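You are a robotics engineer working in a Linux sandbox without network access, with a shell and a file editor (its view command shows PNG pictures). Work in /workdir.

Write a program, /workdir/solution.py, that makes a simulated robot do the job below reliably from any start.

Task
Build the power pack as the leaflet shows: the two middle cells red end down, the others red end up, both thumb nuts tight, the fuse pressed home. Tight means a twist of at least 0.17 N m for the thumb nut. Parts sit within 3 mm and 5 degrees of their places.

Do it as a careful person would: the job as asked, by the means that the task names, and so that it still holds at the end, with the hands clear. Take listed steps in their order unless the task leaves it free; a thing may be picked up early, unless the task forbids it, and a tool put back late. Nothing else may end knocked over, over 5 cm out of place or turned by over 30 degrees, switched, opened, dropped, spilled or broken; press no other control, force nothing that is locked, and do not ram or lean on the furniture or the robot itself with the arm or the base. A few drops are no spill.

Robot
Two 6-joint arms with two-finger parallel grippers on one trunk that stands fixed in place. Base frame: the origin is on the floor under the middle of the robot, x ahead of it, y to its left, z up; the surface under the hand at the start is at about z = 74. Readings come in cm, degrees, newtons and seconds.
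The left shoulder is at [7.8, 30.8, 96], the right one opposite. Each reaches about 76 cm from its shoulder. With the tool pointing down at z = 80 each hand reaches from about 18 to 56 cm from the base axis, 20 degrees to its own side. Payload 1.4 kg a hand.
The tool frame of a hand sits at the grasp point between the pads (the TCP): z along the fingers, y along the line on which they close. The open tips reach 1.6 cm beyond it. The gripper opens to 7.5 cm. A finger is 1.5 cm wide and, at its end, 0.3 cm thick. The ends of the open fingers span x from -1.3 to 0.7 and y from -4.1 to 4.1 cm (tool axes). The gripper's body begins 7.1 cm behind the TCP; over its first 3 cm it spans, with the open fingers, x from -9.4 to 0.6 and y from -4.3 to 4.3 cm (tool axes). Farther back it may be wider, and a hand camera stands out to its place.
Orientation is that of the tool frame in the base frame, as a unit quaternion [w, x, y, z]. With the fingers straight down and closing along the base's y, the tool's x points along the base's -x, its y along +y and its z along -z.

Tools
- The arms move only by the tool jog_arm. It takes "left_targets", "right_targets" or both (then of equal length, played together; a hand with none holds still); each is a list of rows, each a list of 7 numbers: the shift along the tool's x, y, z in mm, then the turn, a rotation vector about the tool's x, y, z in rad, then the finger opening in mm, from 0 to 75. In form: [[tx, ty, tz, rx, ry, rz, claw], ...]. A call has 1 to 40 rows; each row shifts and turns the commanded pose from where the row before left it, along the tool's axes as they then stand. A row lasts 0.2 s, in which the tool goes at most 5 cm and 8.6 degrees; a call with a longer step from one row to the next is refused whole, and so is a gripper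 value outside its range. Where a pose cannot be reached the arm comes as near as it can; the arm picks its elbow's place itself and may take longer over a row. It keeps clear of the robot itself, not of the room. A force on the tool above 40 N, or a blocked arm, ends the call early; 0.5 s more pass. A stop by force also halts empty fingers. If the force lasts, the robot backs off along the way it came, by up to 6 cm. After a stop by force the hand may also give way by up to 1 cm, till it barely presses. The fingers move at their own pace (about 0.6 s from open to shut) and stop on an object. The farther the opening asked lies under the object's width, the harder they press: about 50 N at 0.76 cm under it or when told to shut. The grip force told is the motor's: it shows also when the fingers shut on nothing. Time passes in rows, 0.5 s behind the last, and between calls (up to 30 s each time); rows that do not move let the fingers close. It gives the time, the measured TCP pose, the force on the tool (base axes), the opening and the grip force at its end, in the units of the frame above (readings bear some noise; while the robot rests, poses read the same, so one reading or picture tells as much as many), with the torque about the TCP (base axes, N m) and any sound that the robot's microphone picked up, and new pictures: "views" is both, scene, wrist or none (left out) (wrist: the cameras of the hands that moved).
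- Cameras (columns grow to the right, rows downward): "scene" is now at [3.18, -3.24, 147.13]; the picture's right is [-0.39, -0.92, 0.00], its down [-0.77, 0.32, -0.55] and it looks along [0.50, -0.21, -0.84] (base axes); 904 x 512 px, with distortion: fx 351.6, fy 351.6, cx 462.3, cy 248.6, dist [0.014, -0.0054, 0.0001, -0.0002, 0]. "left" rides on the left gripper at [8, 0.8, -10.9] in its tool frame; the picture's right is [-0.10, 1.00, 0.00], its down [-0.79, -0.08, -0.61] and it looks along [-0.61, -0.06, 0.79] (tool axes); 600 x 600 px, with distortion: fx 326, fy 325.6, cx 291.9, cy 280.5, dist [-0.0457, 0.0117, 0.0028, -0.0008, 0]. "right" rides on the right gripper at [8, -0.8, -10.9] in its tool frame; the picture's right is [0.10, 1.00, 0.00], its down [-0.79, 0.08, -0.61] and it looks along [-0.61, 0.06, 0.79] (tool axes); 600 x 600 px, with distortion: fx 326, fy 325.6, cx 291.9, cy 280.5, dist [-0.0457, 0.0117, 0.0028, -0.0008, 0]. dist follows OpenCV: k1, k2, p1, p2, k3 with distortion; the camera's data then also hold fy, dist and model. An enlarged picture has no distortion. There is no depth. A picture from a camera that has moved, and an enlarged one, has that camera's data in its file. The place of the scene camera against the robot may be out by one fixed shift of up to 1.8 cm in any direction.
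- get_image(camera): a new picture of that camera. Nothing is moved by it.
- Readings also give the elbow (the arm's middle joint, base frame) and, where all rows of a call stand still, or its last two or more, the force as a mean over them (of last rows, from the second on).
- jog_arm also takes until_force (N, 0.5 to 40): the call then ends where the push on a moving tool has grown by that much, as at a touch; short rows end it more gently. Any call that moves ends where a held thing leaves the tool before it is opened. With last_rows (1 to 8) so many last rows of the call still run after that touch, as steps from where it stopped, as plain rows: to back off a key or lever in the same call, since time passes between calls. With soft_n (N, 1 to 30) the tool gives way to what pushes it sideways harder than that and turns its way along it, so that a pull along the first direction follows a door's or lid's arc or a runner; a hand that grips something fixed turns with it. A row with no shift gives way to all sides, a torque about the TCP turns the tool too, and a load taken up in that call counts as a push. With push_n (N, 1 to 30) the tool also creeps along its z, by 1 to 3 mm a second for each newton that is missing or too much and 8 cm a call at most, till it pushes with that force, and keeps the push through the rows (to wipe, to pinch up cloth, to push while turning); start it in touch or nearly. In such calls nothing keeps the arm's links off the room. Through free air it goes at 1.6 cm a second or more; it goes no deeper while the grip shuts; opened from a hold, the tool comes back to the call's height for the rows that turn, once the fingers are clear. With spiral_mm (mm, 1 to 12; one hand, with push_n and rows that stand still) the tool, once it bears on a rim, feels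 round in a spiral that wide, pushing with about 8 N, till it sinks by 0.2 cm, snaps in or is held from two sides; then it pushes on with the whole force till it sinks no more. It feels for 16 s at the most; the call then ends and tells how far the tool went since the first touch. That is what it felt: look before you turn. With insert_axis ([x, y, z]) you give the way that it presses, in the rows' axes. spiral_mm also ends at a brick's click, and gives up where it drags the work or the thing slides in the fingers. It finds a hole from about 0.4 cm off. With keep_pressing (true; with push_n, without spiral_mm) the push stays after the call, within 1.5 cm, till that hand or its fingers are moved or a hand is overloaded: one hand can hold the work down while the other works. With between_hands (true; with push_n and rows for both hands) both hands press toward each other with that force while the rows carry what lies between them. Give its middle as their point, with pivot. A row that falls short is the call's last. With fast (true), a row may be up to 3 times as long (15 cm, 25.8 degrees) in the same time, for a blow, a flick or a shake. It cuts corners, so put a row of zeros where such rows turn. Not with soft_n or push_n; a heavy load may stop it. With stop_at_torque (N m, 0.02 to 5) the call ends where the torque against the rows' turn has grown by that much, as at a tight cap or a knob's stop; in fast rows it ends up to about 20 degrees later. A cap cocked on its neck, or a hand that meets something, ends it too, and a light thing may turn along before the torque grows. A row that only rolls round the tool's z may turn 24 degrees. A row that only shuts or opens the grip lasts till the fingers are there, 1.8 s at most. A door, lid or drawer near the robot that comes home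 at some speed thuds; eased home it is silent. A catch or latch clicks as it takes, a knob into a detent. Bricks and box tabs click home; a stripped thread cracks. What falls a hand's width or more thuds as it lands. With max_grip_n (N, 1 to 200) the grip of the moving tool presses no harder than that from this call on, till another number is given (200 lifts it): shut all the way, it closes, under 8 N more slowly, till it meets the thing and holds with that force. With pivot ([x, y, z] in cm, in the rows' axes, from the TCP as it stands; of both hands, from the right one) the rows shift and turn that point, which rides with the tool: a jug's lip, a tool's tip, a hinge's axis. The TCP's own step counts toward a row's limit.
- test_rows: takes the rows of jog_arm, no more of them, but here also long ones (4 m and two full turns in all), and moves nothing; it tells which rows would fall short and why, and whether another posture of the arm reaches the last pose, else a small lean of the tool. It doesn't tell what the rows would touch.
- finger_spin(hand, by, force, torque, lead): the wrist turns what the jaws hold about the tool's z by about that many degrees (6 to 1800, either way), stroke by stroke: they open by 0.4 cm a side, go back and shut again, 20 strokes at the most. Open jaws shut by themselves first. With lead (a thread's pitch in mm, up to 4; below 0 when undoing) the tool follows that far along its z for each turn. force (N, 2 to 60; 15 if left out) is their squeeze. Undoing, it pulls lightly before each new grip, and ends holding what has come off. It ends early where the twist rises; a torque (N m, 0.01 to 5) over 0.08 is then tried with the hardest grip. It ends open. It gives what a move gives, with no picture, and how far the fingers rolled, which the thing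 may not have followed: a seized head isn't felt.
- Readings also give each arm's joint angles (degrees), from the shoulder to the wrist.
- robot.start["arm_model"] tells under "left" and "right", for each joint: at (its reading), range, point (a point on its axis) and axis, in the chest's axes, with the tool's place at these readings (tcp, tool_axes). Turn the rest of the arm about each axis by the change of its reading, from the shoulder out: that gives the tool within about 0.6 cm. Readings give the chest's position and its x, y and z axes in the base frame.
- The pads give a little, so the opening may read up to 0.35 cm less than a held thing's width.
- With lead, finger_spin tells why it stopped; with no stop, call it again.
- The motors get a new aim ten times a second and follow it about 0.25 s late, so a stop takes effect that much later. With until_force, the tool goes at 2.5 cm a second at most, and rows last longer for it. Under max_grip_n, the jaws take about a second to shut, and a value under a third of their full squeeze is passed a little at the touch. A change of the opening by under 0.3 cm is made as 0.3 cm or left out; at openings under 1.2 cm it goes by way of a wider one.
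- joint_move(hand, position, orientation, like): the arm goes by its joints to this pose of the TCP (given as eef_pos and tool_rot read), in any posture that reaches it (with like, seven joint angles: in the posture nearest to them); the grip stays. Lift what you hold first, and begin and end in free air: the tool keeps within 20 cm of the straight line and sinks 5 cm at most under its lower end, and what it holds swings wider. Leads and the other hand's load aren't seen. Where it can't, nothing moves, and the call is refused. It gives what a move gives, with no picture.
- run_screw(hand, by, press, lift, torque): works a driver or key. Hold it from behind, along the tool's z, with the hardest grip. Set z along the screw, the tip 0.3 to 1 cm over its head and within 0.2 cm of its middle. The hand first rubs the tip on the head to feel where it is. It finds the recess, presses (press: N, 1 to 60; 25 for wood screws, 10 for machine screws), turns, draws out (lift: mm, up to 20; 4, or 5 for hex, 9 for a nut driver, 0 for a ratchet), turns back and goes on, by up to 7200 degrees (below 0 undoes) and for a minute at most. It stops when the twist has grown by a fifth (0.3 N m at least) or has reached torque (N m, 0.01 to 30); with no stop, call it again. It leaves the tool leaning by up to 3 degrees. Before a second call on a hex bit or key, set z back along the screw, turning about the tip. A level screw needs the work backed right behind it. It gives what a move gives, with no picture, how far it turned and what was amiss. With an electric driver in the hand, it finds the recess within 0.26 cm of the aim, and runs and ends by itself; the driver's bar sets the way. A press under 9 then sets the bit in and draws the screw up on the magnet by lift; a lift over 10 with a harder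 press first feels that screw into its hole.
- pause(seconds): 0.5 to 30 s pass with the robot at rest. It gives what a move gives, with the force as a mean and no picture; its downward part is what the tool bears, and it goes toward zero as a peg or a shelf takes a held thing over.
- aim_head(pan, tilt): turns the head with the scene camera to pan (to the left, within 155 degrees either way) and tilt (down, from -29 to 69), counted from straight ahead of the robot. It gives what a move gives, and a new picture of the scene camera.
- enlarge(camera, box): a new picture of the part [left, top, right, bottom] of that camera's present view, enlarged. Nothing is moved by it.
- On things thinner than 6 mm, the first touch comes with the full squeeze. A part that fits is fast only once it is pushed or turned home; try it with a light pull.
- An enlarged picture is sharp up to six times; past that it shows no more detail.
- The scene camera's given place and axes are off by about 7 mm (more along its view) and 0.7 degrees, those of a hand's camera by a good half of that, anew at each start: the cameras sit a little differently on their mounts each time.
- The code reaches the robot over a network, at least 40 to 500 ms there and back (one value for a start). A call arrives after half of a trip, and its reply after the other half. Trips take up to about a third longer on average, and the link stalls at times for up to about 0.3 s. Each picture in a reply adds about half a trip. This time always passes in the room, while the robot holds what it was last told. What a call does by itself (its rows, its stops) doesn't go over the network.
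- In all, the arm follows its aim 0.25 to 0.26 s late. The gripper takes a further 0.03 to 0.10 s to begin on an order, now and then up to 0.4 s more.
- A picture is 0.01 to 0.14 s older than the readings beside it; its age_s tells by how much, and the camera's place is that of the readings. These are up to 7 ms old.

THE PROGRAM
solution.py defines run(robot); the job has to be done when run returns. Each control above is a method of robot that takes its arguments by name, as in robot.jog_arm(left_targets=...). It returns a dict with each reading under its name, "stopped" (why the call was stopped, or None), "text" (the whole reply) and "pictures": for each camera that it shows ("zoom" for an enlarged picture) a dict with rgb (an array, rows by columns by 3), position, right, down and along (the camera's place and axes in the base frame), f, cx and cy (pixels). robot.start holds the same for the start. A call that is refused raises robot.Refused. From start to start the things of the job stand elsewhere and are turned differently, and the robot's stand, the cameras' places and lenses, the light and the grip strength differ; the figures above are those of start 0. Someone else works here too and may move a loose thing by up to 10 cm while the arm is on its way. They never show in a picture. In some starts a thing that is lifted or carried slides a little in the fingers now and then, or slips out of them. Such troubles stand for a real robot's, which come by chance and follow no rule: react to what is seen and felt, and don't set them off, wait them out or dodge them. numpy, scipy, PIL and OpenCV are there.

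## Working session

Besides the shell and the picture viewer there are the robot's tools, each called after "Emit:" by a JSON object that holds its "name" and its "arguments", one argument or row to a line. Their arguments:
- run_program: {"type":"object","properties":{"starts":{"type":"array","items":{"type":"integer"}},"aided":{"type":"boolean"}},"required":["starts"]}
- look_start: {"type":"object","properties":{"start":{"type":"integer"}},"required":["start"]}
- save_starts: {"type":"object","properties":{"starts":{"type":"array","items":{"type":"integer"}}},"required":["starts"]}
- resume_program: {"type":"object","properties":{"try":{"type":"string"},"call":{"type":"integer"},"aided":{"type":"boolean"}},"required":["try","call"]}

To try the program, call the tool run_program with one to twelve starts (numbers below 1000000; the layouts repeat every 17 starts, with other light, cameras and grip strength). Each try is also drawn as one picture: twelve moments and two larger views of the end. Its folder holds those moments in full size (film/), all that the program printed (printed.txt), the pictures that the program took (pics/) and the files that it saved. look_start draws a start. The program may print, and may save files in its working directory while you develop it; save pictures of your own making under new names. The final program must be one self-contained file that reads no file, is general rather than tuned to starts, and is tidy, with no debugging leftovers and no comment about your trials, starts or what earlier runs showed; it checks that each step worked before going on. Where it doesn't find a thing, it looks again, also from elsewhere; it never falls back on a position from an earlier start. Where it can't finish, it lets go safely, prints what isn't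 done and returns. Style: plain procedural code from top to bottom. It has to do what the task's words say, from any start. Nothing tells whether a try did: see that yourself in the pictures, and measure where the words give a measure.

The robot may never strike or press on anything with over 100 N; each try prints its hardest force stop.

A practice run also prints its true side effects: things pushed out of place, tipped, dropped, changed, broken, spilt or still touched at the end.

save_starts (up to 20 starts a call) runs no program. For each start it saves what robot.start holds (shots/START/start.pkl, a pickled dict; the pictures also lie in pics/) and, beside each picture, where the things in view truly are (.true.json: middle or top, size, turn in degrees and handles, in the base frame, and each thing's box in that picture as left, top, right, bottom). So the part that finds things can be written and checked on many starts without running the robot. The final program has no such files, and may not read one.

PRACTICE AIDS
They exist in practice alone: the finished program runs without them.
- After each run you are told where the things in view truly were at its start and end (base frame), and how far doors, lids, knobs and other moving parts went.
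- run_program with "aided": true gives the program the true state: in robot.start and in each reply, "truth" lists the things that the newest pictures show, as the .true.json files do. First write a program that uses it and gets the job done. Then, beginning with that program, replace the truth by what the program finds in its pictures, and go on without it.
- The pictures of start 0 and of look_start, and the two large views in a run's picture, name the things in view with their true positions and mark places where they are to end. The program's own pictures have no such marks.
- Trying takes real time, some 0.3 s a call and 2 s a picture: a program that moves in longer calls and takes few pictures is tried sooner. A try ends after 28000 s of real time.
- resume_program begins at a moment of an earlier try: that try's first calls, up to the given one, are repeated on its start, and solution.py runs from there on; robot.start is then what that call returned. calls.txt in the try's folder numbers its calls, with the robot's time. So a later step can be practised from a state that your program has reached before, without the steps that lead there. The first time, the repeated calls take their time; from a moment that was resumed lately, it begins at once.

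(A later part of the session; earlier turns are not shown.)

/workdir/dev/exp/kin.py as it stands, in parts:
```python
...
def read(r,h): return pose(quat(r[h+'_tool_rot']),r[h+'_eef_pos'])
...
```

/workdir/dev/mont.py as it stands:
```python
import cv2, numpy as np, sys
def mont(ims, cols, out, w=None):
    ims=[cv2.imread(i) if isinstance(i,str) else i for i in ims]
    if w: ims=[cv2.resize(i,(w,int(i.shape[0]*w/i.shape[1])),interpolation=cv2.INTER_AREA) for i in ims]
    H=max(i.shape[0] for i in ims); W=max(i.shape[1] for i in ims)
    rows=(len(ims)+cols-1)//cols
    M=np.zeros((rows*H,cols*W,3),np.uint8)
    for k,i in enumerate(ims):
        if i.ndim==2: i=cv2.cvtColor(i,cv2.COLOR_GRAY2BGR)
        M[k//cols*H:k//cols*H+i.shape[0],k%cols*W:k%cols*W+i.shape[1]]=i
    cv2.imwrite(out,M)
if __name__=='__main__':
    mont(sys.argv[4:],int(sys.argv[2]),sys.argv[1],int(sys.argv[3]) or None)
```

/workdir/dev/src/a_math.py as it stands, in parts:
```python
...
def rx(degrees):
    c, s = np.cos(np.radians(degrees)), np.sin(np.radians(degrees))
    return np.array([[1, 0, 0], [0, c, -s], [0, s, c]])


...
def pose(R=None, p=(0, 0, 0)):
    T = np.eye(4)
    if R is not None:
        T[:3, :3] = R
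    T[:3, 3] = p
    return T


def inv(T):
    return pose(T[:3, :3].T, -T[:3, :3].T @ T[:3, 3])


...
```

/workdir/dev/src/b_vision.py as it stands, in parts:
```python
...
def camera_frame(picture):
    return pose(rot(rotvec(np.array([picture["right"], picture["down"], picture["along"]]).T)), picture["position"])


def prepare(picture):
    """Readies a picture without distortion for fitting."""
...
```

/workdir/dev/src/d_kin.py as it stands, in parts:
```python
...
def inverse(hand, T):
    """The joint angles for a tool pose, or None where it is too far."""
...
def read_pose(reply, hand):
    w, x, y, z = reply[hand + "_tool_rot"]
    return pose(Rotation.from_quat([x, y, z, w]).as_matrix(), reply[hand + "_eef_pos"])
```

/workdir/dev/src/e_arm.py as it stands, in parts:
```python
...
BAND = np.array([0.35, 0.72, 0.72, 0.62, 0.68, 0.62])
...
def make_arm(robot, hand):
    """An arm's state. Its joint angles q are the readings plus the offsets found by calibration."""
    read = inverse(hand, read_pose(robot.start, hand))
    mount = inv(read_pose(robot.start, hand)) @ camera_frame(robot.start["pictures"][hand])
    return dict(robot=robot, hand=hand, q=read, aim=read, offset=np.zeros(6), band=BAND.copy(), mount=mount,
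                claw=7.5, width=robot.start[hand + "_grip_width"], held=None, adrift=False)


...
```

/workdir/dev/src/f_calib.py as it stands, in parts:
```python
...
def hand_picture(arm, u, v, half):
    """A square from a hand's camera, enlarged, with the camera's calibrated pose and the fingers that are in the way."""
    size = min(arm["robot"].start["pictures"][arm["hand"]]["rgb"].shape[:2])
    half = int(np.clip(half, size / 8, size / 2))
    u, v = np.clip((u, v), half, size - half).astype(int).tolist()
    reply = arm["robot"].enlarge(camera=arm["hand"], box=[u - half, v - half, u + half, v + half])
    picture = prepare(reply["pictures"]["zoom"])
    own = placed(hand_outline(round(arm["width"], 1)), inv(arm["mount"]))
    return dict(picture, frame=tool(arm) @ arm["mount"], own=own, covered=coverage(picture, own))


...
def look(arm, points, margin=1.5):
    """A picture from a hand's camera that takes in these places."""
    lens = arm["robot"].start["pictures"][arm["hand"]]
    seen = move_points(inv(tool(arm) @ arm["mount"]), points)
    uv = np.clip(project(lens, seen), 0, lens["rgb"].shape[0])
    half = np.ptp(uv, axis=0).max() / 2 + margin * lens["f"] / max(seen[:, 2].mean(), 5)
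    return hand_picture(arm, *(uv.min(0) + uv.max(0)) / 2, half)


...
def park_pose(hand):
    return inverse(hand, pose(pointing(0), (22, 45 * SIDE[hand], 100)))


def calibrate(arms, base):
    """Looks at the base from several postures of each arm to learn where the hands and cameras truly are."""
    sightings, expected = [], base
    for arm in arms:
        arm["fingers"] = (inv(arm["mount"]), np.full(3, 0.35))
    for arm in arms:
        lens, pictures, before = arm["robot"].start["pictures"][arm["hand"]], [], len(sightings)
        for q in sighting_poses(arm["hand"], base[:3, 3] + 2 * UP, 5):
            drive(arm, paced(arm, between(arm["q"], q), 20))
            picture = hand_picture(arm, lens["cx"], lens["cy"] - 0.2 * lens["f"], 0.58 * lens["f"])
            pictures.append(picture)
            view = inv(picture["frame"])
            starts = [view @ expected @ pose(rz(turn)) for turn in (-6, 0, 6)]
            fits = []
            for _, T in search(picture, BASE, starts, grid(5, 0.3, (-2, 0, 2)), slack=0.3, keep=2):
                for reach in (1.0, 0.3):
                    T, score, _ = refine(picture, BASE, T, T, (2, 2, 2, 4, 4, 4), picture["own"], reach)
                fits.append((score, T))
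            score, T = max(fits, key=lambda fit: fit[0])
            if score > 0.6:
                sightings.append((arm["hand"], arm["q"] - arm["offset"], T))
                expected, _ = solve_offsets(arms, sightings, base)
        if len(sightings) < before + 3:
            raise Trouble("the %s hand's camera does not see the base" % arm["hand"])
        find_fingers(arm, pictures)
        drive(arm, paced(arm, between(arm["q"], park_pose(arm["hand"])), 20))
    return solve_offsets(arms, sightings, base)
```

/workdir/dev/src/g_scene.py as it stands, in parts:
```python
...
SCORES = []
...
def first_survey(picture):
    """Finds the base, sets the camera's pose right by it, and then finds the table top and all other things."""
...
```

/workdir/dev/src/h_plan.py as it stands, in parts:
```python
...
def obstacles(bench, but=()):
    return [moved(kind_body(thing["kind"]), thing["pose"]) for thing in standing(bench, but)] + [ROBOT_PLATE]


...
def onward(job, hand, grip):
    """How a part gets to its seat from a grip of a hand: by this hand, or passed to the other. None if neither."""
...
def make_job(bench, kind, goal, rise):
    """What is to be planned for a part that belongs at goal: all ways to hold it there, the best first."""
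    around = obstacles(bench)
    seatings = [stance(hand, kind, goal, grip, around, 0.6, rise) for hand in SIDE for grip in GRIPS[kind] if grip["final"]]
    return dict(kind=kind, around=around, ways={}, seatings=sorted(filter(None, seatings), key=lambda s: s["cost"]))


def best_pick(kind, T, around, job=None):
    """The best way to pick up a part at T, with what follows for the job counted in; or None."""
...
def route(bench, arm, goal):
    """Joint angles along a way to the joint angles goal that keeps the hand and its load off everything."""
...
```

```bash
cd /workdir/dev; cat src/g_scene.py src/h_plan.py; cat exp/common.py
```

```text
# ----------------------------------------------------------------------------- the view from the head

BENCH = np.array([(x, y, TABLE) for x in (16, 45, 74) for y in (-58, 36)] + [(72, 0, TABLE + 30)])


def overview(robot):
    """One sharp picture of the bench, pieced together from enlargements of the head's view."""
    wide = robot.aim_head(pan=-8, tilt=52)["pictures"]["scene"]
    height, width = wide["rgb"].shape[:2]
    uv = project(wide, move_points(inv(camera_frame(wide)), BENCH))
    low, high = np.maximum(uv.min(0), 0), np.minimum(uv.max(0), (width, height))
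    zoom, tile = 3, (high - low) / 2
    f, centre = zoom * wide["f"], zoom * (np.array([wide["cx"], wide["cy"]]) - low)
    size = tuple((zoom * (high - low)).astype(int).tolist())
    total, weight = np.zeros(size[::-1] + (3,), np.float32), np.full(size[::-1] + (1,), 1e-6, np.float32)
    for corner in itertools.product((0, 1), repeat=2):
        box = np.r_[low + tile * corner - 6, low + tile * corner + tile + 6].clip(0, (width, height) * 2)
        piece = robot.enlarge(camera="scene", box=box.astype(int).tolist())["pictures"]["zoom"]
        k = f / piece["f"]
        M = np.array([(k, 0, centre[0] - k * piece["cx"]), (0, k, centre[1] - k * piece["cy"])])
        layers = cv2.warpAffine(np.dstack([piece["rgb"], np.ones(piece["rgb"].shape[:2])]).astype(np.float32), M, size)
        total, weight = total + layers[..., :3], weight + layers[..., 3:]
    return dict(wide, rgb=total / weight, f=f, cx=centre[0], cy=centre[1])


# ----------------------------------------------------------------------------- finding things
# A thing is a dict with its kind and its pose. For each kind: its shape, the turn about z after which it is the
# same again, and the ways it may lie on the table, each with the solid whose colour gives it away.

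def lying(solid, R=None, height=0.0):
    return dict(solid=solid, pose=pose(R, (0, 0, height)))


KINDS = {
    "base": dict(shape=BASE, period=360, ways=[lying(BASE[2])]),
    "leaflet": dict(shape=LEAFLET, period=360, ways=[]),
    "rest": dict(shape=REST, period=360, ways=[lying(REST[0])]),
    "holder": dict(shape=HOLDER, period=180, ways=[lying(HOLDER[1])]),
    "frame": dict(shape=FRAME, period=180, ways=[lying(FRAME[1])]),
    "board": dict(shape=BOARD, period=360, ways=[lying(BOARD[0], rx(roll), 0.5) for roll in (0, -30, 30)]),
    "wide cap": dict(shape=WIDE, period=180, ways=[lying(WIDE[0])]),
    "narrow cap": dict(shape=NARROW, period=180, ways=[lying(NARROW[0])]),
    "fuse": dict(shape=FUSE, period=180, ways=[lying(FUSE[0], rx(90), 0.45)]),
    "cell": dict(shape=CELL, period=0, ways=[lying(CELL[1], height=0.2)]),
    "nut": dict(shape=NUT, period=0, ways=[lying(NUT[0])]),
}
SUPPORT = {"cell": "holder", "holder": "cell", "board": "rest", "rest": "board"}
MAP_CORNER, MAP_SIZE, MAP_SCALE = np.array([14.0, -64.0]), (272, 432), 4


def shape_of(thing):
    return KINDS[thing["kind"]]["shape"]


def middle_of(thing):
    corners = corners_of(shape_of(thing), thing["pose"])
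    return (corners.min(0) + corners.max(0)) / 2


def plan_view(picture, height):
    """The picture as a map of the level plane at this height over the table."""
    x, y = np.meshgrid(*(np.arange(n) / MAP_SCALE + c for n, c in zip(MAP_SIZE, MAP_CORNER)))
    uv = project(picture, move_points(inv(picture["frame"]), np.dstack([x, y, np.full(x.shape, TABLE + height)])))
    return sample(picture["image"], uv) * in_picture(picture, uv)[..., None]


def footprint(corners, mask=None):
    """Marks on a map the ground below these corners."""
    mask = np.zeros(MAP_SIZE[::-1], np.uint8) if mask is None else mask
    outline = cv2.convexHull(((corners[:, :2] - MAP_CORNER) * MAP_SCALE).round().astype(np.int32))
    return cv2.fillConvexPoly(mask, outline, 1)


def lightness(view):
    light = view.mean(2)
    return light / (np.median(light[light > 0]) if light.any() else 1.0)


def bare_ground(picture):
    """A map of where the picture shows an even grey, as of the bare table."""
    view = plan_view(picture, 0)
    light = cv2.GaussianBlur(lightness(view), (0, 0), 0.8)
    slope = np.hypot(*np.gradient(np.log(light + 0.1)))
    return ((likeness(view)[..., COLOURS.index("grey")] > 0.9) & (light > 0.6) & (slope < 0.035)).astype(np.uint8)


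def largest_patch(mask):
    _, labels, stats, _ = cv2.connectedComponentsWithStats(cv2.morphologyEx(mask, cv2.MORPH_OPEN, np.ones((7, 7))))
    return (labels == 1 + stats[1:, cv2.CC_STAT_AREA].argmax()).astype(np.uint8)


def table_top(picture):
    """A map of the ground behind the table's front edge."""
    patch = largest_patch(bare_ground(picture))
    return np.maximum.accumulate(np.broadcast_to(patch.max(0), patch.shape), axis=1)


def image_on_table(picture, thing):
    """The places on the table that lie behind a thing's corners, as the camera sees them."""
    eye = picture["frame"][:3, 3]
    rays = corners_of([s for s in shape_of(thing) if s["colour"] != "none"], thing["pose"]) - eye
    return eye + rays * (TABLE - eye[2]) / rays[:, 2:]


def colour_peaks(picture, way, ground, count):
    """The poses on this ground at which a patch of colour best fills the outline of a way's solid."""
    corners, colour = move_points(way["pose"], way["solid"]["corners"]), way["solid"]["colour"]
    centre = corners.mean(0)
    view = plan_view(picture, (centre[2] + corners[:, 2].max()) / 2)
    amount = likeness(view)[..., COLOURS.index(colour)] * ground
    if colour in ("white", "black"):
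        light = lightness(view)
        steps = np.where((light > 0) & (ground > 0), light * 80, 80).clip(0, 255).astype(np.uint8)
        brighter = steps / np.maximum(cv2.medianBlur(steps, 81), 40) - 1
        amount *= np.clip(brighter / 0.2 if colour == "white" else (0.6 - light) / 0.1, 0, 1) * (light > 0)
    half, yaws, answers = int((way["solid"]["radius"] + 1.2) * MAP_SCALE), range(0, 180, 10), []
    for yaw in yaws:
        outline = (((corners - centre) @ rz(yaw).T)[:, :2] * MAP_SCALE + half).round().astype(np.int32)
        inside = cv2.fillConvexPoly(np.zeros((2 * half + 1,) * 2, np.float32), cv2.convexHull(outline), 1)
        around = cv2.dilate(inside, np.ones((9, 9))) - inside
        answers.append(cv2.filter2D(amount.astype(np.float32), -1, inside / inside.sum() - around / around.sum()))
    best, turn = np.max(answers, 0), np.argmax(answers, 0)
    rows, columns = np.nonzero((best == cv2.dilate(best, np.ones((7, 7)))) & (best > 0.12) & (ground > 0))
    return [(np.r_[MAP_CORNER + np.array([columns[k], rows[k]]) / MAP_SCALE, TABLE], yaws[turn[rows[k], columns[k]]],
             pose(p=-centre * (1, 1, 0)) @ way["pose"]) for k in np.argsort(-best[rows, columns])[:count]]


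def in_sight(picture, T, radius, things):
    """The solids, in the camera's frame, that are seen in about the same direction as a ball at T."""
    view = inv(picture["frame"])
    centre = (view @ T)[:3, 3]
    solids = []
    for s in [s for thing in things for s in placed(shape_of(thing), view @ thing["pose"])]:
        middle = move_points(s["frame"], s["middle"])
        apart = np.linalg.norm(unit(middle) - unit(centre))
        if apart < s["radius"] / np.linalg.norm(middle) + radius / np.linalg.norm(centre):
            solids.append(s)
    return solids + picture.get("own", [])


def fit(picture, shape, T, about, spread, others, reaches=(0.6, 0.25)):
    """Refines a pose in the robot's frame, which may be off by spread along and about the axes of the frame about."""
    local, expected = inv(about) @ T, inv(picture["frame"]) @ about
    A = expected
    for reach in reaches:
        A, score, count = refine(picture, placed(shape, local), A, expected, spread, others, reach)
    return picture["frame"] @ A @ local, score * min(1.0, count / 25)


def track(picture, shape, T, turns, reach, things, spread, axes=np.eye(3), slack=0.25):
    """Finds a shape near pose T, shifted within the xy plane of the axes and turned about their z.

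    Gives its pose and its score."""
    view, corners = inv(picture["frame"]), corners_of(shape, np.eye(4))
    middle = (corners.min(0) + corners.max(0)) / 2
    about = pose(axes, move_points(T, middle))
    others = in_sight(picture, about, np.linalg.norm(corners - middle, axis=1).max() + reach, things)
    starts = [view @ about @ pose(rz(turn)) @ inv(about) @ T for turn in turns]
    best = (T, 0.0)
    for _, A in search(picture, shape, starts, grid(reach, slack) @ (view[:3, :3] @ axes).T, others, slack, 4):
        A = picture["frame"] @ A
        found = fit(picture, shape, A, pose(axes, move_points(A, middle)), spread, others, (2.5 * slack, 0.25))
        best = max(best, found, key=lambda f: f[1])
        if best[1] > 0.85:
            break
    return best


def leeway(kind):
    """How far the height and tilt of a part on the table may differ from what is expected."""
    return {"board": (1, 1, 0.6, 8, 8, 8), "cell": (1, 1, 0.2, 0.7, 0.7, 1)}.get(kind, (1, 1, 0.1, 0.7, 0.7, 8))


def spot(picture, kind, things, table, count=1, spread=None, least=0.58):
    """Looks on the table for up to count more things of a kind, apart from those known. Gives their poses."""
    taken = np.zeros(MAP_SIZE[::-1], np.uint8)
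    for thing in things:
        if thing["kind"] != SUPPORT.get(kind) and thing["pose"][2, 3] < TABLE + 4:
            footprint(corners_of(shape_of(thing), thing["pose"]), taken)
    found = []
    for way in KINDS[kind]["ways"]:
        turns = [turn + more for turn in (0, 90, 180, 270) for more in (-14, -7, 0, 7, 14)]
        if way["pose"][2, 2] ** 2 > 0.99:
            turns = [turn for turn in turns if turn < KINDS[kind]["period"] - 20] or [0]
        for place, yaw, T in colour_peaks(picture, way, table * (1 - taken), count + 5):
            if sum(score > 0.8 for _, score in found) >= count:
                break
            reach, slack = (4.5, 0.4) if way["solid"]["radius"] > 5 else (1.2, 0.25)
            found.append(track(picture, KINDS[kind]["shape"], pose(rz(yaw), place) @ T, turns, reach, things,
                               spread or leeway(kind), slack=slack))
            found.sort(key=lambda f: -f[1])
            places = [middle_of(dict(kind=kind, pose=T)) for T, _ in found]
            found = [f for k, f in enumerate(found) if all(np.linalg.norm(places[k] - p) > 1.6 for p in places[:k])]
    SCORES.extend((kind if k < count and f[1] > least else "-", f[1]) for k, f in enumerate(found))
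    return [T for T, score in found[:count] if score > least]
SCORES = []


def level(T):
    """A pose that stands flat on the table below T."""
    return pose(rz(np.degrees(np.arctan2(T[1, 0], T[0, 0]))), (T[0, 3], T[1, 3], TABLE))


def first_survey(picture):
    """Finds the base, sets the camera's pose right by it, and then finds the table top and all other things."""
    seen = spot(picture, "base", [], table_top(picture), spread=(2, 2, 2, 0.7, 0.7, 8), least=0.6)
    if not seen:
        raise Trouble("the base is not in sight")
    things = [dict(kind="base", pose=level(seen[0]))]
    picture["frame"] = things[0]["pose"] @ inv(seen[0]) @ picture["frame"]
    table, bare = table_top(picture), bare_ground(picture)
    T, score = track(picture, LEAFLET, pose(p=things[0]["pose"][:3, 3] + (12, 0, 0)), range(-12, 13, 4), 22, things,
                     (2, 2, 0.1, 0.5, 0.5, 4), slack=0.7)
    if score > 0.5:
        things.append(dict(kind="leaflet", pose=T))
        table *= 1 - cv2.dilate(footprint(image_on_table(picture, things[-1])), np.ones((3, 3)))
    for kind in ("board", "rest", "wide cap", "narrow cap", "cell", "holder", "frame", "fuse", "nut"):
        count = {"cell": 6, "nut": 2}.get(kind, 1)
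        things += [dict(kind=kind, pose=T) for T in spot(picture, kind, things, table, count)]
    for thing in things:
        shade = np.r_[image_on_table(picture, thing), corners_of(shape_of(thing), thing["pose"])]
        bare |= cv2.dilate(footprint(shade), np.ones((17, 17))) * (thing["kind"] != "leaflet")
    return things, table, largest_patch(cv2.medianBlur(bare, 7) * table)


# ----------------------------------------------------------------------------- grips

def grips(R, floor, width, leans, flips=(0,), final=False):
    """Ways to hold a part. R has z toward the hand and y along the closing; the fingertips end at the point floor.

    Each grip gives the tool's pose in the part's frame."""
    ways = []
    for flip, lean in itertools.product(flips, leans):
        hand = pointing(flip, lean)
        lowest = min((hand @ (x, 0, TIP))[2] for x in FINGER[0][1:3])
        tool_pose = pose(R, floor) @ pose(hand, (-(hand @ (0, 0, TIP - 0.3))[0], 0, -lowest))
        ways.append(dict(tool=tool_pose, up=R[:, 2], width=width, lean=lean, final=final and -15 < lean < 35,
                         cost=(abs(lean - 4) / 25) ** 2))
    return ways


LEANS = (0, 10, 20, 30, 40, -10, -20)
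UPRIGHT, ACROSS = np.eye(3), rz(90)
GRIPS = {
    "base": [g for x, y in POSTS for g in grips(UPRIGHT, (x, y, 3.3), 1.12, (10, 20, 30, 42), range(30, 390, 60))],
    "cell": grips(UPRIGHT, (0, 0, 4.7), 1.84, LEANS, final=True) + grips(rx(180), (0, 0, 1.8), 1.84, LEANS, final=True)
            + [g for z in (1.4, 5.1) for g in grips(ry(90), (-0.8, 0, z), 1.84, (0, 20, 40, -20), (0, 180))],
    "frame": grips(UPRIGHT, (0, 0, 0), 5.94, LEANS, final=True),
    "wide cap": grips(UPRIGHT, (0, 0, 0.15), 5.9, LEANS, final=True) + grips(ACROSS, (0, 0, 0.15), 5.2, LEANS),
    "narrow cap": grips(UPRIGHT, (0, 0, 0.15), 5.9, LEANS, final=True) + grips(ACROSS, (0, 0, 0.15), 2.5, LEANS),
    "board": grips(UPRIGHT, (0, 0, 1.85), 1.17, LEANS, (0, 180), True)
             + grips(ACROSS, (0, 0, 1.8), 3.38, LEANS + (-30,), (0, 180), True),
    "nut": grips(UPRIGHT, (0, 0, 0.25), 2.38, (0,), final=True) + grips(UPRIGHT, (0, 0, 0.2), 2.38, LEANS[1:]),
    "fuse": grips(rx(-90) @ ACROSS, (0, -0.45, 2.0), 2.88, LEANS + (-30,), (0, 180))
            + grips(UPRIGHT, (0, 0, 2.0), 0.9, (0, 10, 20), final=True),
}


def likenesses(kind, T, step=15):
    """The poses at which a part is the same as at T."""
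    return [T @ pose(rz(turn)) for turn in range(0, 360, KINDS[kind]["period"] or step)]


# ----------------------------------------------------------------------------- planning

ROBOT_PLATE = moved(body_of([block((-10, 16), (-48, 48), (85, 90))]), np.eye(4))


@functools.lru_cache(None)
def kind_body(kind):
    return body_of([s for s in KINDS[kind]["shape"] if np.ptp(s["corners"][:, 2]) > 0.05])


def other_arm(bench, arm):
    return bench["arms"][arm is bench["arms"][0]]


def standing(bench, but=()):
    """The things whose place is known and that are in no hand."""
    skip = list(but) + [arm["held"] for arm in bench["arms"]]
    return [thing for thing in bench["things"] if not thing.get("lost") and not any(thing is s for s in skip)]


def obstacles(bench, but=()):
    return [moved(kind_body(thing["kind"]), thing["pose"]) for thing in standing(bench, but)] + [ROBOT_PLATE]


def hand_at(T, opening):
    return moved(hand_body(round(min(opening, 7.5), 1)), T)


def arm_bodies(arm, T):
    """The hand at pose T and what it holds."""
    bodies = [hand_at(T, arm["width"])]
    return bodies + ([moved(kind_body(arm["held"]["kind"]), T @ arm["hold"])] if arm["held"] else [])


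def strain(margin):
    """The cost of coming within so many degrees of a joint's limit."""
    return 4 / (min(margin, 25) + 2)


def stance(hand, kind, T, grip, around, play, rise=5.0):
    """The best pose for a hand on a part at T with a grip, its fingers open by play; or None.

    Gives its cost, the part's pose that fits the grip, and the tool's pose."""
    options = []
    for A in likenesses(kind, T):
        up = A[:3, :3] @ grip["up"]
        if up[2] > 0.75 and room(hand, A @ grip["tool"]) > 2:
            margin = min(room(hand, pose(p=height * up) @ A @ grip["tool"]) for height in (0, rise))
            options += [(grip["cost"] + strain(margin), A, up)] if margin > 2 else []
    best = None
    for cost, A, up in sorted(options, key=lambda option: option[0]):
        if best and cost >= best["cost"]:
            break
        body = hand_at(A @ grip["tool"], grip["width"] + play)
        space = gap(body, around, 1.2) if body["low"][2] > TABLE - 0.15 else 0
        if space > 0.1 and gap(hand_at(pose(p=rise * up) @ A @ grip["tool"], 7.5), around, 1.0) > 0.1:
            cost += 0.25 / space
            if not best or cost < best["cost"]:
                best = dict(cost=cost, hand=hand, grip=grip, part=A, tool=A @ grip["tool"], up=up)
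    return best


def meeting(kind, giver, give, take, around):
    """Where two hands can pass a part from the grip give to the grip take, or None."""
    taker, holding = "left" if giver == "right" else "right", hand_at(give["tool"], give["width"] + 0.8)
    options = []
    for turn in likenesses(kind, np.eye(4), 30):
        A, B = give["tool"], turn @ take["tool"]
        back = pose(p=4 * turn[:3, :3] @ take["up"]) @ B
        if gap(hand_at(B, take["width"] + 1.2), [holding], 0.3) < 0.25 or gap(hand_at(back, 7.5), [holding], 1) < 0.9:
            continue
        line_up = Rotation.align_vectors([(0, SIDE[taker], 0)], [unit(A[:3, 2] - B[:3, 2])])[0].as_matrix()
        for roll, x in itertools.product(range(0, 360, 20), (30, 37)):
            T = pose(ry(roll) @ line_up)
            T[:3, 3] = np.array([x, 0, TABLE + 18]) - T[:3, :3] @ A[:3, 3]
            margin = room(giver, T @ A)
            if margin > 5:
                options.append((min(margin, room(taker, T @ B), room(taker, T @ back)), T, turn))
    for margin, T, turn in sorted(options, key=lambda option: -option[0])[:12]:
        for lift in (-4, 0, 4, 8):
            P = pose(p=lift * UP) @ T
            poses = {giver: P @ give["tool"], taker: P @ turn @ take["tool"]}
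            bodies = [hand_at(A, 7.5) for A in poses.values()]
            if min(margin, *(room(hand, A) for hand, A in poses.items())) > 5 \
                    and all(body["low"][2] > TABLE + 3 and gap(body, around) > 2.5 for body in bodies):
                return dict(part=P, turn=turn, give=give, take=take)
    return None


def onward(job, hand, grip):
    """How a part gets to its seat from a grip of a hand: by this hand, or passed to the other. None if neither."""
    key = (hand, id(grip))
    if key not in job["ways"]:
        other = "left" if hand == "right" else "right"
        way = next((s for s in job["seatings"] if s["hand"] == hand and s["grip"] is grip), None)
        for seating in job["seatings"] if job["kind"] in ("cell", "fuse") else ():
            if not way and seating["hand"] == other and seating["grip"]["up"] @ grip["up"] < 0.5:
                place = meeting(job["kind"], hand, grip, seating["grip"], job["around"])
                way = place and dict(cost=3 + seating["cost"], meeting=place)
        job["ways"][key] = way
    return job["ways"][key]


def make_job(bench, kind, goal, rise):
    """What is to be planned for a part that belongs at goal: all ways to hold it there, the best first."""
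    around = obstacles(bench)
    seatings = [stance(hand, kind, goal, grip, around, 0.6, rise) for hand in SIDE for grip in GRIPS[kind] if grip["final"]]
    return dict(kind=kind, around=around, ways={}, seatings=sorted(filter(None, seatings), key=lambda s: s["cost"]))


def best_pick(kind, T, around, job=None):
    """The best way to pick up a part at T, with what follows for the job counted in; or None."""
    picks = filter(None, (stance(hand, kind, T, grip, around, 1.2) for hand in SIDE for grip in GRIPS[kind]))
    best = None
    for pick in sorted(picks, key=lambda p: p["cost"]):
        if best and pick["cost"] >= best["total"]:
            break
        way = job and onward(job, pick["hand"], pick["grip"])
        pick.update(total=pick["cost"] + (way["cost"] if way else 8 if job else 0), leads_on=bool(way))
        best = min(best or pick, pick, key=lambda p: p["total"])
    return best


def free_ground(bench, but=()):
    """A map of how far each place on the table is from anything else, in cm."""
    taken = 1 - bench["bare"]
    for thing in standing(bench, but):
        footprint(corners_of(shape_of(thing), thing["pose"]), taken)
    taken[:, :int((20 - MAP_CORNER[0]) * MAP_SCALE)] = 1
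    return cv2.distanceTransform(1 - (taken | bench["reserved"]), cv2.DIST_L2, 5) / MAP_SCALE


def on_map(chart, points):
    index = ((np.asarray(points)[..., :2] - MAP_CORNER) * MAP_SCALE).round().astype(int).clip(0, np.subtract(MAP_SIZE, 1))
    return chart[index[..., 1], index[..., 0]]


def resting_place(bench, arm, job=None):
    """Where to put down what a hand holds: near by, with room around it, and so that the job can go on from there."""
    part, grip, here = arm["held"], arm["grip"], tool(arm)[:3, 3]
    kind, around, free = part["kind"], obstacles(bench), free_ground(bench)
    flat = max((way["pose"] @ pose(rz(turn)) for way in KINDS[kind]["ways"] for turn in (0, 180)),
               key=lambda T: (T[:3, :3] @ grip["up"])[2])
    points = move_points(pose(flat[:3, :3]), kind_body(kind)["points"])
    points -= np.r_[(points.min(0) + points.max(0))[:2] / 2, 0]
    offset = points[0] - flat[:3, :3] @ kind_body(kind)["points"][0] + (0, 0, TABLE - points[:, 2].min())
    places = np.array(list(itertools.product(np.arange(24, 60, 1.5), np.arange(-42, 42, 1.5), [0])))
    reaches = np.array([np.hypot(places[:, 0] - 6, places[:, 1] - 30 * side) for side in (-1, 1)])
    costs = (np.hypot(*(places - here)[:, :2].T) / 40 + np.maximum(reaches.min(0) - 40, 0) / 4
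             + np.maximum(reaches.max(0) - 44, 0) / (8 if job else 60) + 4 / np.clip(on_map(free, places), 0.1, 8))
    best, tried = None, []
    for k in np.argsort(costs):
        if len(tried) == 10 or (best and best["leads_on"] and len(tried) > 1):
            break
        yaws = [yaw for yaw in range(0, 360 if KINDS[kind]["period"] or flat[2, 2] ** 2 < 0.5 else 1, 20)
                if on_map(free, points[::5] @ rz(yaw).T + places[k]).min() > 1.8]
        if not yaws or any(np.linalg.norm(places[k] - p) < 5 for p in tried):
            continue
        tried.append(places[k])
        puts = [stance(arm["hand"], kind, pose(rz(yaw), places[k]) @ pose(flat[:3, :3], offset), grip, around, 1.2)
                for yaw in yaws]
        for put in sorted(filter(None, puts), key=lambda s: s["cost"])[::1 if job else 99]:
            again = best_pick(kind, put["part"], around, job)
            if again:
                put.update(total=costs[k] + put["cost"] + again["total"], leads_on=again["leads_on"] or not job)
                best = min(best or put, put, key=lambda s: s["total"])
    return best


def raised(hand, q, height):
    """Joint angles near q with the tool at no less than this height, drawn in as far as the reach asks."""
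    T = forward(hand, q)
    inward = unit(np.array([6 - T[0, 3], 30 * SIDE[hand] - T[1, 3], 0]))
    for pull in range(0, 16, 2):
        A = pose(p=max(height - T[2, 3], 0) * UP + pull * inward) @ T
        if room(hand, A) > 1:
            return inverse(hand, A)
    return q + (0, -max(height - T[2, 3], 0), 0, 0, 0, 0)


def route(bench, arm, goal):
    """Joint angles along a way to the joint angles goal that keeps the hand and its load off everything."""
    hand, other = arm["hand"], other_arm(bench, arm)
    around = obstacles(bench) + arm_bodies(other, tool(other))

    def clearance(T):
        return min(min(gap(body, around), body["low"][2] - TABLE) for body in arm_bodies(arm, T))

    ends = [(T[:3, 3], clearance(T)) for T in (tool(arm), forward(hand, goal))]
    best = (-np.inf, None)
    for height, home in [(h, ()) for h in (0, 8, 12, 16, 20, 25, 30)] + [(h, (park_pose(hand),)) for h in (0, 16, 24)]:
        corners = np.array([arm["q"], raised(hand, arm["q"], TABLE + height), *home, raised(hand, goal, TABLE + height), goal])
        for _ in range(2):
            cut = np.stack([0.8 * corners[:-1] + 0.2 * corners[1:], 0.2 * corners[:-1] + 0.8 * corners[1:]], 1)
            corners = np.r_[corners[:1], cut.reshape(-1, 6), corners[-1:]]
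        path = [q for a, b in zip(corners, corners[1:]) if abs(a - b).max() > 1e-6 for q in between(a, b)] or [goal]
        spare = 0.0
        for q in path:
            T = forward(hand, q)
            needed = min(2.4, *(room_there - 0.2 + 0.25 * np.linalg.norm(T[:3, 3] - place) for place, room_there in ends))
            spare = min(spare, clearance(T) - needed)
            if spare < best[0]:
                break
        best = max(best, (spare, path), key=lambda option: option[0])
        if spare == 0:
            break
    if best[0] < -1.6:
        raise Trouble("there is no free way for the %s hand" % hand)
    return best[1]

import pickle,time
np.set_printoptions(precision=2,suppress=True,linewidth=200)
def truth(r,name):
    t=r['truth']; t=t['things'] if isinstance(t,dict) else t
    return [x for x in t if x['name']==name]
def tpose(t): return pose(rz(t['yaw']),(*t['centre'][:2],t['foot_top_z'][0]))
def goto(arm,T,speed=20): return drive(arm,paced(arm,between(arm['q'],inverse(arm['hand'],T)),speed))
def boot(robot):
    arms=[make_arm(robot,h) for h in ('right','left')]
    for a in arms: drive(a,paced(a,between(a['q'],park_pose(a['hand'])),20))
    return arms
def cal(robot,arms):
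    B0=tpose(truth(robot.start,'pack base')[0])
    B,rms=calibrate(arms,pose(p=(1,-1,0))@B0@pose(rz(2)))
    d=difference(B0,B); print('base err',d[:3],np.degrees(d[5]).round(2),'rms',round(rms,2),'t',arms[1]['reply']['time_s'])
    for a in arms: print(a['offset'],a['mount'][:3,3],a['band'],a['fingers'][1][0])
    return B
```

View /workdir/start0/pics/000_scene.png

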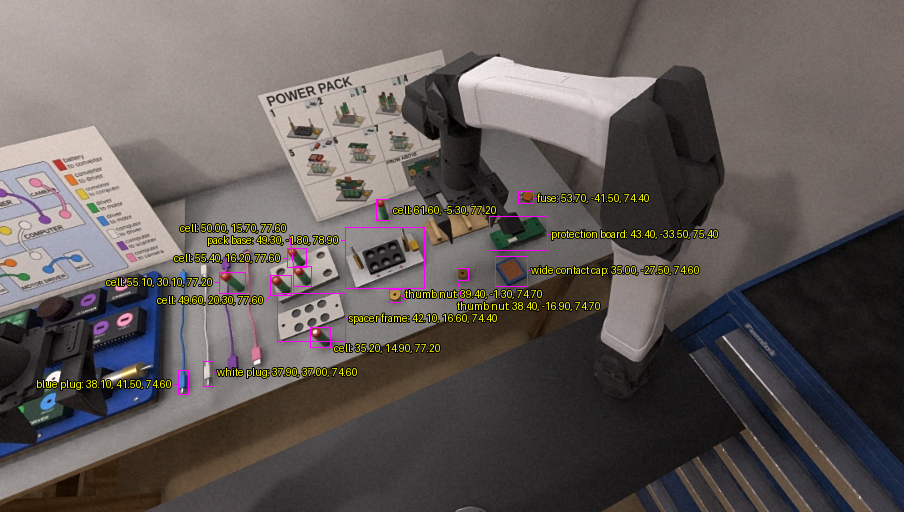

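```bash
cd /workdir/dev; cat layouts.py; python3 layouts.py; cat an16.py; cat lib.py; cat exp/e9.py; nproc; free -g; rm -f an14.pkl an6.pkl
```

```text
import json,glob
def things(s):
    T={}
    out=[]
    for c in ('scene','left','right'):
        for t in json.load(open(f'/workdir/shots/{s}/pics/000_{c}.true.json'))['things']:
            k=(t['name'],tuple(t.get('centre',t.get('top',()))))
            if k not in T: T[k]=t; out.append(t)
    return out
if __name__=='__main__':
  for s in range(17):
    th=things(s)
    short={'pack base':'B','cell':'c','spacer frame':'F','wide contact cap':'W','narrow contact cap':'N','protection board':'P','thumb nut':'n','fuse':'f'}
    print(s,' '.join('%s(%.0f,%.0f%s)'%(short.get(t['name'],t['name']),*t['centre'][:2],(',%d'%t['yaw'] if t['name'] not in('cell','thumb nut') else '')+(',t%d'%t['tilt'] if t['tilt'] and t['name']!='fuse' else '')+('h' if t['name']=='cell' and t['centre'][2]>77.4 else '')) for t in th if 'plug' not in t['name']))
0 B(49,-2,-88) c(55,30) c(55,16h) c(62,-5) c(50,20h) c(50,16h) c(35,15) F(42,17,-90) W(35,-28,-86) N(60,-36,-81) P(43,-34,-89) n(39,-1) n(38,-17) f(54,-42,-51)
1 B(50,-12,-14) c(59,6) c(50,7h) c(49,2h) c(45,12h) c(45,8h) c(31,-11) F(35,6,-90) W(36,-19,-31) N(48,-48,-46) P(59,-38,-176,t31) n(32,-6) n(34,-33) f(38,-40,47)
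2 B(45,-0,173) c(40,26) c(46,16h) c(46,12h) c(41,21h) c(41,16h) c(26,-7) F(32,15,-80) W(53,-19,66) N(30,-14,-133) P(40,-24,-176,t31) n(29,-24) n(29,4) f(24,-16,172) cell holder(43,16,-92)
3 B(44,-2,-5) c(54,18) c(43,14h) c(45,10h) c(36,16h) c(38,12h) c(26,-17) F(27,12,-101) W(33,-35,83) N(30,-21,84) P(48,-27,157,t8) n(29,-9) n(24,-28) f(43,-16,-83) board rest(44,-30,-88) cell holder(40,13,-66)
4 B(54,-0,159) c(59,25) c(55,15h) c(55,10h) c(50,19h) c(50,15h) c(34,-8) F(38,17,-108) W(52,-40,2) N(34,-15,-119) P(55,-17,160) n(39,6) n(41,-6) f(41,-31,-139)
5 B(60,-2,-84) c(65,15) c(60,15) c(55,12h) c(41,24) c(50,17h) c(34,8) F(34,19,93) W(41,-29,-71) N(54,-36,173) P(42,10,76) n(43,-11) n(41,-16) f(34,-13,-175)
6 B(50,-2,-90) c(60,24) c(55,17h) c(59,-3) c(47,25) c(50,17h) c(35,-8) F(38,16,-115) W(61,-10,108) N(36,-22,117) P(52,-19,-97) n(36,2) n(40,1) f(43,-22,-153)
7 B(50,-0,-82) c(63,22) c(57,17h) c(60,7) c(51,21h) c(51,17h) c(40,0) F(41,17,-88) W(40,-24,-51) N(34,10,-9) P(59,-32,-124) n(36,-10) n(37,-4) f(39,-16,-76)
8 B(46,-2,-90) c(60,15) c(50,17h) c(60,7) c(45,26) c(44,17h) c(36,1) F(34,22,178) W(56,-14,-17) N(36,-24,45) P(55,-31,-88) n(32,-14) n(33,-8) f(36,-35,116) board rest(47,-22,-90) cell holder(47,17,-90)
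9 B(37,-3,-87) c(38,26) c(44,13h) c(43,9h) c(40,19h) c(39,14h) c(26,-0) F(24,18,-92) W(47,-7,167) N(29,-16,83) P(35,-40,-60) n(21,3) n(30,-27) f(48,-25,-97) board rest(37,-22,-90) cell holder(41,14,-102)
10 B(56,1,165) c(65,24) c(54,16h) c(54,11h) c(41,22) c(48,16h) c(44,-10) F(38,13,-105) W(39,-17,149) N(42,-27,-54) P(62,-18,-89) n(42,-3) n(37,-1) f(34,-25,-119)
11 B(56,0,-167) c(64,23) c(57,17h) c(57,12h) c(53,22h) c(52,17h) c(37,-0) F(41,15,-93) W(45,-20,151) N(62,-13,8) P(44,-33,-72) n(34,-24) n(38,-6) f(48,-16,114)
12 B(47,-3,-95) c(59,20) c(51,17h) c(58,3) c(44,18h) c(46,14h) c(35,3) F(33,18,-99) W(37,-23,-159) N(57,-3,3) P(51,-23,164,t27) n(31,-12) n(36,-13) f(40,-36,-25)
13 B(50,-6,-135) c(58,10) c(49,12h) c(49,8h) c(44,17h) c(44,13h) c(29,-8) F(31,9,-100) W(31,-39,-83) P(36,-24,-116) n(36,-3) n(38,-12) f(54,-18,7)
14 B(34,-0,-90) c(47,15) c(43,15) c(46,4) c(35,22h) c(35,17h) c(35,12h) F(23,15,-74) W(37,-34,98) N(45,-4,-157) P(35,-20,-31,t4) n(21,-3) n(23,-7) f(22,-31,-86) board rest(33,-20,-101) cell holder(37,17,-90)
15 B(59,-2,86) c(65,12) c(57,16h) c(55,12h) c(53,22h) c(51,18h) c(38,-7) F(41,16,-88) W(38,-16,-53) N(38,-24,103) P(50,-40,-39) n(50,2) n(45,4) f(53,-15,14) board rest(48,-20,-93)
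16 B(52,-2,-134) c(55,15) c(49,18h) c(49,13h) c(44,23h) c(44,18h) c(31,-0) F(31,10,-93) W(49,-38,151) N(33,-38,166) P(56,-22,-85) n(40,-23) n(38,5) f(31,-29,133)
from lib import *
NAME={'base':'pack base','cell':'cell','frame':'spacer frame','wide cap':'wide contact cap','narrow cap':'narrow contact cap','board':'protection board','nut':'thumb nut','fuse':'fuse'}
fs=sorted(glob.glob(sys.argv[1])); ims=[];M=[]
for f in fs:
    d=pickle.load(open(f,'rb')); p=prepare(d['pic']); SCORES.clear(); t0=time.time()
    th,table,bare=first_survey(p); print(f,'%.1fs'%(time.time()-t0),' '.join('%s %.2f'%(k[:4],s) if k!='-' else '(%.2f)'%s for k,s in SCORES if s>.3))
    if not th: continue
    B=[t for t in d['truth'] if t['name']=='pack base'][0]; X=pose(rz(B['yaw']),(*B['centre'][:2],74))@inv(th[0]['pose'])
    out=[]
    for t in d['truth']:
        c=[np.linalg.norm(move_points(X,middle_of(x))-t['centre']) for x in th if NAME.get(x['kind'])==t['name']]
        if t['name'] in NAME.values() and min(c+[9])>.5: out.append((t['name'],round(min(c+[9]),1)))
    print('   ',len(th),out)
    view=inv(p['frame']); ims.append(overlay(p,[(shape_of(t),view@t['pose']) for t in th],crop=False)[300:1150,:1500]); M.append((table*100+bare*100).T[::-1,::-1])
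mont(ims[:int(sys.argv[2])],2,'a.png',1000)
mont(M,4,'b.png')
import glob,pickle,sys,time,os,json
for _f in sorted(glob.glob('/workdir/dev/src/*.py')): exec(compile(open(_f).read(),_f,'exec'))
np.set_printoptions(precision=2,suppress=True,linewidth=200)
sys.path.insert(0,'/workdir/dev')
from mont import mont
def overlay(pic,items,others=(),crop=True,scale=1,gamma=0.8):
    im=(255*(np.clip(pic['image'],0,255)/255)**gamma).astype(np.uint8)[...,::-1].copy()
    if scale!=1: im=cv2.resize(im,None,fx=scale,fy=scale,interpolation=cv2.INTER_CUBIC)
    U=[]
    for k,(shape,T) in enumerate(items):
        p,o,c,b=contour(shape,T,others); uv=(project(pic,move_points(T,p))+.5)*scale-.5; U.append(uv)
        for u in uv:
            if abs(u).max()<5000: cv2.circle(im,(int(u[0]*16),int(u[1]*16)),12,[(255,0,255),(0,255,255),(255,255,0)][k%3],-1,cv2.LINE_AA,4)
    if crop and sum(len(u) for u in U):
        U=np.concatenate(U); a=np.maximum(U.min(0)-25,0).astype(int); b=(U.max(0)+25).astype(int)
        if (b-a).min()>10 and a[0]<im.shape[1]-10 and a[1]<im.shape[0]-10: im=im[a[1]:b[1],a[0]:b[0]]
    return im
def undist(p,zoom=1.5,box=None):
    h,w=p['rgb'].shape[:2]; K=np.array([[p['f'],0,p['cx']],[0,p['fy'],p['cy']],[0,0,1]]); K2=K.copy(); K2[1,1]=p['f']; K2[:2]*=zoom
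    m=cv2.initUndistortRectifyMap(K,np.array(p['dist']),None,K2,(int(w*zoom),int(h*zoom)),cv2.CV_32FC1)
    return dict(p,rgb=cv2.remap(p['rgb'],*m,cv2.INTER_CUBIC),f=K2[0,0],cx=K2[0,2],cy=K2[1,2])
def pack(p): return dict(image=p['image'].round().clip(0,255).astype(np.uint8),**{k:p[k] for k in ('f','cx','cy','frame','gap')})
def run(robot):
    arms=boot(robot)
    p=overview(robot); p['rgb']=p['rgb'].round().astype(np.uint8)
    r=robot.get_image(camera='scene'); th=r['truth']
    B0=tpose(truth(r,'pack base')[0])
    B,rms=calibrate(arms,B0); d=difference(B0,B); print('base err',d[:3],np.degrees(d[5]).round(2),'rms',round(rms,2))
    views=[]
    for arm in arms:
        h=arm['hand']; k=0
        for t in sorted(th,key=lambda t:t['centre'][1]):
            c=np.array(t['centre'])
            if 'plug' in t['name'] or t['name']=='pack base' or (c[1]>2)!=(h=='left'): continue
            if t['name']=='cell' and c[2]>77.4 and k%2: k+=1; continue
            k+=1
            bearing=np.degrees(np.arctan2(c[1]-30*SIDE[h],c[0]-6))
            for turn in ((25,) if t['name'] in('cell','thumb nut') else (-35,35)):
                for lean in (0,10,20,30,40,45):
                    R=pointing(bearing+turn,lean); T=pose(R,np.r_[c[:2],max(t['foot_top_z'][1]+3,82)]-R@(0,0,3))
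                    if room(h,T)>4: break
                else: continue
                up=lambda A:pose(p=(-3,0,max(0,89-A[2,3])))@A
                if arm['q'] is not None and tool(arm)[2,3]<89: goto(arm,up(tool(arm)))
                if room(h,up(T))<0: continue
                goto(arm,up(T)); goto(arm,T)
                pic=look(arm,[c+np.array(s)*t['size'][0]/2 for s in ((1,0,0),(-1,0,0),(0,1,0),(0,-1,0))]+[c+UP*3,c-UP*3],3.0)
                views.append(dict(pic=pack(pic),t=t,hand=h,mount=arm['mount'],width=arm['width'],stopped=arm['reply']['stopped']))
        goto(arm,up(tool(arm))); drive(arm,paced(arm,between(arm['q'],park_pose(h)),20))
    pickle.dump(dict(pic=p,truth=th,views=views,B=B,B0=B0,offs=[a['offset'] for a in arms]),open('ov.pkl','wb'))
2
               total        used        free      shared  buff/cache   available
Mem:               3           0           3           0           0           3
Swap:              0           0           0
```

```bash
cd /workdir/dev; python3 - <<'E'
import re
p='src/e_arm.py'; s=open(p).read()
s=s.replace('''    read = inverse(hand, read_pose(robot.start, hand))
    mount = inv(read_pose(robot.start, hand)) @ camera_frame(robot.start["pictures"][hand])
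    return dict(robot=robot, hand=hand, q=read, aim=read, offset=np.zeros(6), band=BAND.copy(), mount=mount,
                claw=7.5, width=robot.start[hand + "_grip_width"], held=None, adrift=False)''','''    read, lens = inverse(hand, read_pose(robot.start, hand)), robot.start["pictures"][hand]
    return dict(robot=robot, hand=hand, q=read, aim=read, offset=np.zeros(6), band=BAND.copy(), adrift=False,
                lens=lens, mount=inv(read_pose(robot.start, hand)) @ camera_frame(lens),
                claw=7.5, width=robot.start[hand + "_grip_width"], held=None)''')
open(p,'w').write(s)
p='src/f_calib.py'; s=open(p).read()
s=s.replace('min(arm["robot"].start["pictures"][arm["hand"]]["rgb"].shape[:2])','min(arm["lens"]["rgb"].shape[:2])')
s=s.replace('lens = arm["robot"].start["pictures"][arm["hand"]]','lens = arm["lens"]')
s=s.replace('lens, pictures, before = arm["robot"].start["pictures"][arm["hand"]], [], len(sightings)','lens, pictures, before = arm["lens"], [], len(sightings)')
open(p,'w').write(s)
p='src/g_scene.py'; s=open(p).read()
s=s.replace('''    SCORES.extend((kind if k < count and f[1] > least else "-", f[1]) for k, f in enumerate(found))
''','').replace('SCORES = []\n','')
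open(p,'w').write(s)
E
cat > mk_benches.py <<'E'
from lib import *
out={}
for f in sorted(glob.glob('/workdir/runs/01[12]_*/ov.pkl')):
    d=pickle.load(open(f,'rb')); p=prepare(d['pic']); th,table,bare=first_survey(p)
    out[f.split('/')[-2]]=(th,table,bare); print(f,len(th))
pickle.dump(out,open('benches.pkl','wb'))
E
python3 mk_benches.py
cat > an18.py <<'E'
from lib import *
Bs=pickle.load(open('benches.pkl','rb'))
th,table,bare=Bs['012_start26']
arms=[dict(hand=h,q=park_pose(h),held=None,width=7.5) for h in ('right','left')]
bench=dict(arms=arms,things=th,bare=bare,table=table,reserved=np.zeros_like(bare))
B=th[0]['pose']; print(B[:3,3])
G=[('cell',pose(rx(180),(0,1.7,7.7)),7.5),('cell',pose(p=(2.7,1.7,1.2)),7.5),('frame',pose(p=(0,0,6.25)),5.5),('wide cap',pose(p=(-1.35,0,7.05)),4),('narrow cap',pose(p=(2.7,0,7.05)),4),('board',pose(p=(0,0,7.05)),4.5),('nut',pose(p=(5.61,0,8.65)),3.5),('fuse',pose(p=(0,0,8.73)),3.5)]
for kind,g,rise in G:
    t0=time.time(); job=make_job(bench,kind,B@g,rise); t1=time.time()
    print(kind,'%.1fs'%(t1-t0),[(s['hand'][0],s['grip']['lean'],round(s['cost'],1)) for s in job['seatings']])
    for t in th:
        if t['kind']==kind:
            t0=time.time(); p=best_pick(kind,t['pose'],obstacles(bench,[t]),job); t1=time.time()
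            if not p: print('    none'); continue
            w=onward(job,p['hand'],p['grip'])
            a=arms[p['hand']=='left']; path=route(bench,a,inverse(p['hand'],pose(p=5*p['up'])@p['tool']))
            print('   ',t['pose'][:2,3],p['hand'],p['grip']['lean'],round(p['total'],1),p['leads_on'],'%.1fs route %.1fs'%(t1-t0,time.time()-t1),len(path),w and 'meeting' in w and (w['meeting']['take']['lean'],inverse(p['hand'],w['meeting']['part']@p['grip']['tool']).round()))
E
python3 an18.py
```

```text
/workdir/runs/011_start0/ov.pkl 17
/workdir/runs/011_start1/ov.pkl 17
/workdir/runs/012_start19/ov.pkl 17
/workdir/runs/012_start20/ov.pkl 16
/workdir/runs/012_start21/ov.pkl 17
/workdir/runs/012_start23/ov.pkl 17
/workdir/runs/012_start24/ov.pkl 17
/workdir/runs/012_start26/ov.pkl 17
[36.33 -2.23 74.  ]
cell 0.1s [('r', 10, 0.4), ('l', 10, 0.4), ('r', 0, 0.5), ('l', 0, 0.5), ('r', -10, 0.7), ('l', 20, 0.8), ('r', 20, 0.8), ('l', -10, 0.8), ('l', 30, 1.4), ('r', 30, 1.4)]
    [37.82 27.45] left 10 4.1 True 0.8s route 0.0s 40 (-10, array([-21.,  29., 133., -61.,  60., -99.]))
    [39.21 20.41] left 10 4.1 True 0.2s route 0.0s 21 (-10, array([-21.,  29., 133., -61.,  60., -99.]))
    [42.81 10.26] left 10 4.1 True 0.3s route 0.0s 24 (-10, array([-21.,  29., 133., -61.,  60., -99.]))
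    [25.07  0.86] left 10 4.1 True 0.6s route 0.0s 36 (-10, array([-21.,  29., 133., -61.,  60., -99.]))
    [43.69 14.82] left 10 4.1 True 0.1s route 0.0s 23 (-10, array([-21.,  29., 133., -61.,  60., -99.]))
    [38.39 15.86] left 10 4.1 True 0.1s route 0.0s 24 (-10, array([-21.,  29., 133., -61.,  60., -99.]))
cell 0.1s [('r', 10, 0.4), ('r', 0, 0.5), ('l', 0, 0.6), ('l', 10, 0.6), ('r', 20, 0.8), ('r', -10, 0.8), ('l', 20, 0.8), ('l', -10, 0.9), ('l', 30, 1.4), ('r', 30, 1.5)]
    [37.82 27.45] left 0 1.0 True 0.1s route 0.0s 39 False
    [39.21 20.41] left 0 1.0 True 0.1s route 0.0s 21 False
    [42.81 10.26] left 0 1.0 True 0.1s route 0.0s 25 False
    [25.07  0.86] right 10 0.8 True 0.1s route 0.0s 36 False
    [43.69 14.82] left 0 1.0 True 0.1s route 0.0s 40 False
    [38.39 15.86] left 0 1.0 True 0.1s route 0.0s 23 False
frame 0.0s [('l', 10, 0.4), ('r', 10, 0.4), ('r', 0, 0.4), ('l', 0, 0.5), ('l', 20, 0.8), ('r', 20, 0.8), ('r', -10, 0.9), ('l', 30, 1.4), ('r', 30, 1.4)]
    none
wide cap 0.0s [('l', 10, 0.4), ('r', 10, 0.4), ('r', 0, 0.4), ('l', 0, 0.5), ('l', 20, 0.8), ('r', 20, 0.8), ('r', -10, 1.0), ('l', 30, 1.4), ('r', 30, 1.4)]
    [46.72 -5.6 ] right 10 0.8 True 0.0s route 0.0s 32 False
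narrow cap 0.0s [('r', 0, 0.4), ('r', 10, 0.4), ('l', 10, 0.4), ('l', 20, 0.8), ('r', 20, 0.8), ('r', -10, 0.8), ('l', 0, 0.8), ('l', 30, 1.4), ('r', 30, 1.4)]
    [ 28.85 -14.81] left 10 1.0 True 0.0s route 0.0s 44 False
board 0.0s [('r', 10, 0.4), ('r', 10, 0.4), ('l', 10, 0.4), ('l', 10, 0.4), ('r', 0, 0.5), ('r', 0, 0.5), ('l', 0, 0.6), ('l', 0, 0.7), ('l', 20, 0.8), ('l', 20, 0.8), ('r', 20, 0.8), ('r', 20, 0.8), ('r', -10, 1.2), ('l', 30, 1.4), ('l', 30, 1.4), ('r', 30, 1.4), ('r', 30, 1.4)]
    [ 35.15 -39.15] right 10 0.8 True 0.0s route 0.0s 18 False
nut 0.0s [('r', 0, 0.4), ('l', 0, 0.6)]
    [ 30.26 -25.93] right 0 0.8 True 0.1s route 0.0s 21 False
    none
fuse 0.0s [('r', 10, 0.4), ('l', 10, 0.4), ('r', 0, 0.5), ('l', 20, 0.8), ('r', 20, 0.8), ('l', 0, 0.8)]
    [ 49.33 -23.89] right 10 8.4 False 0.1s route 0.0s 21 None
```

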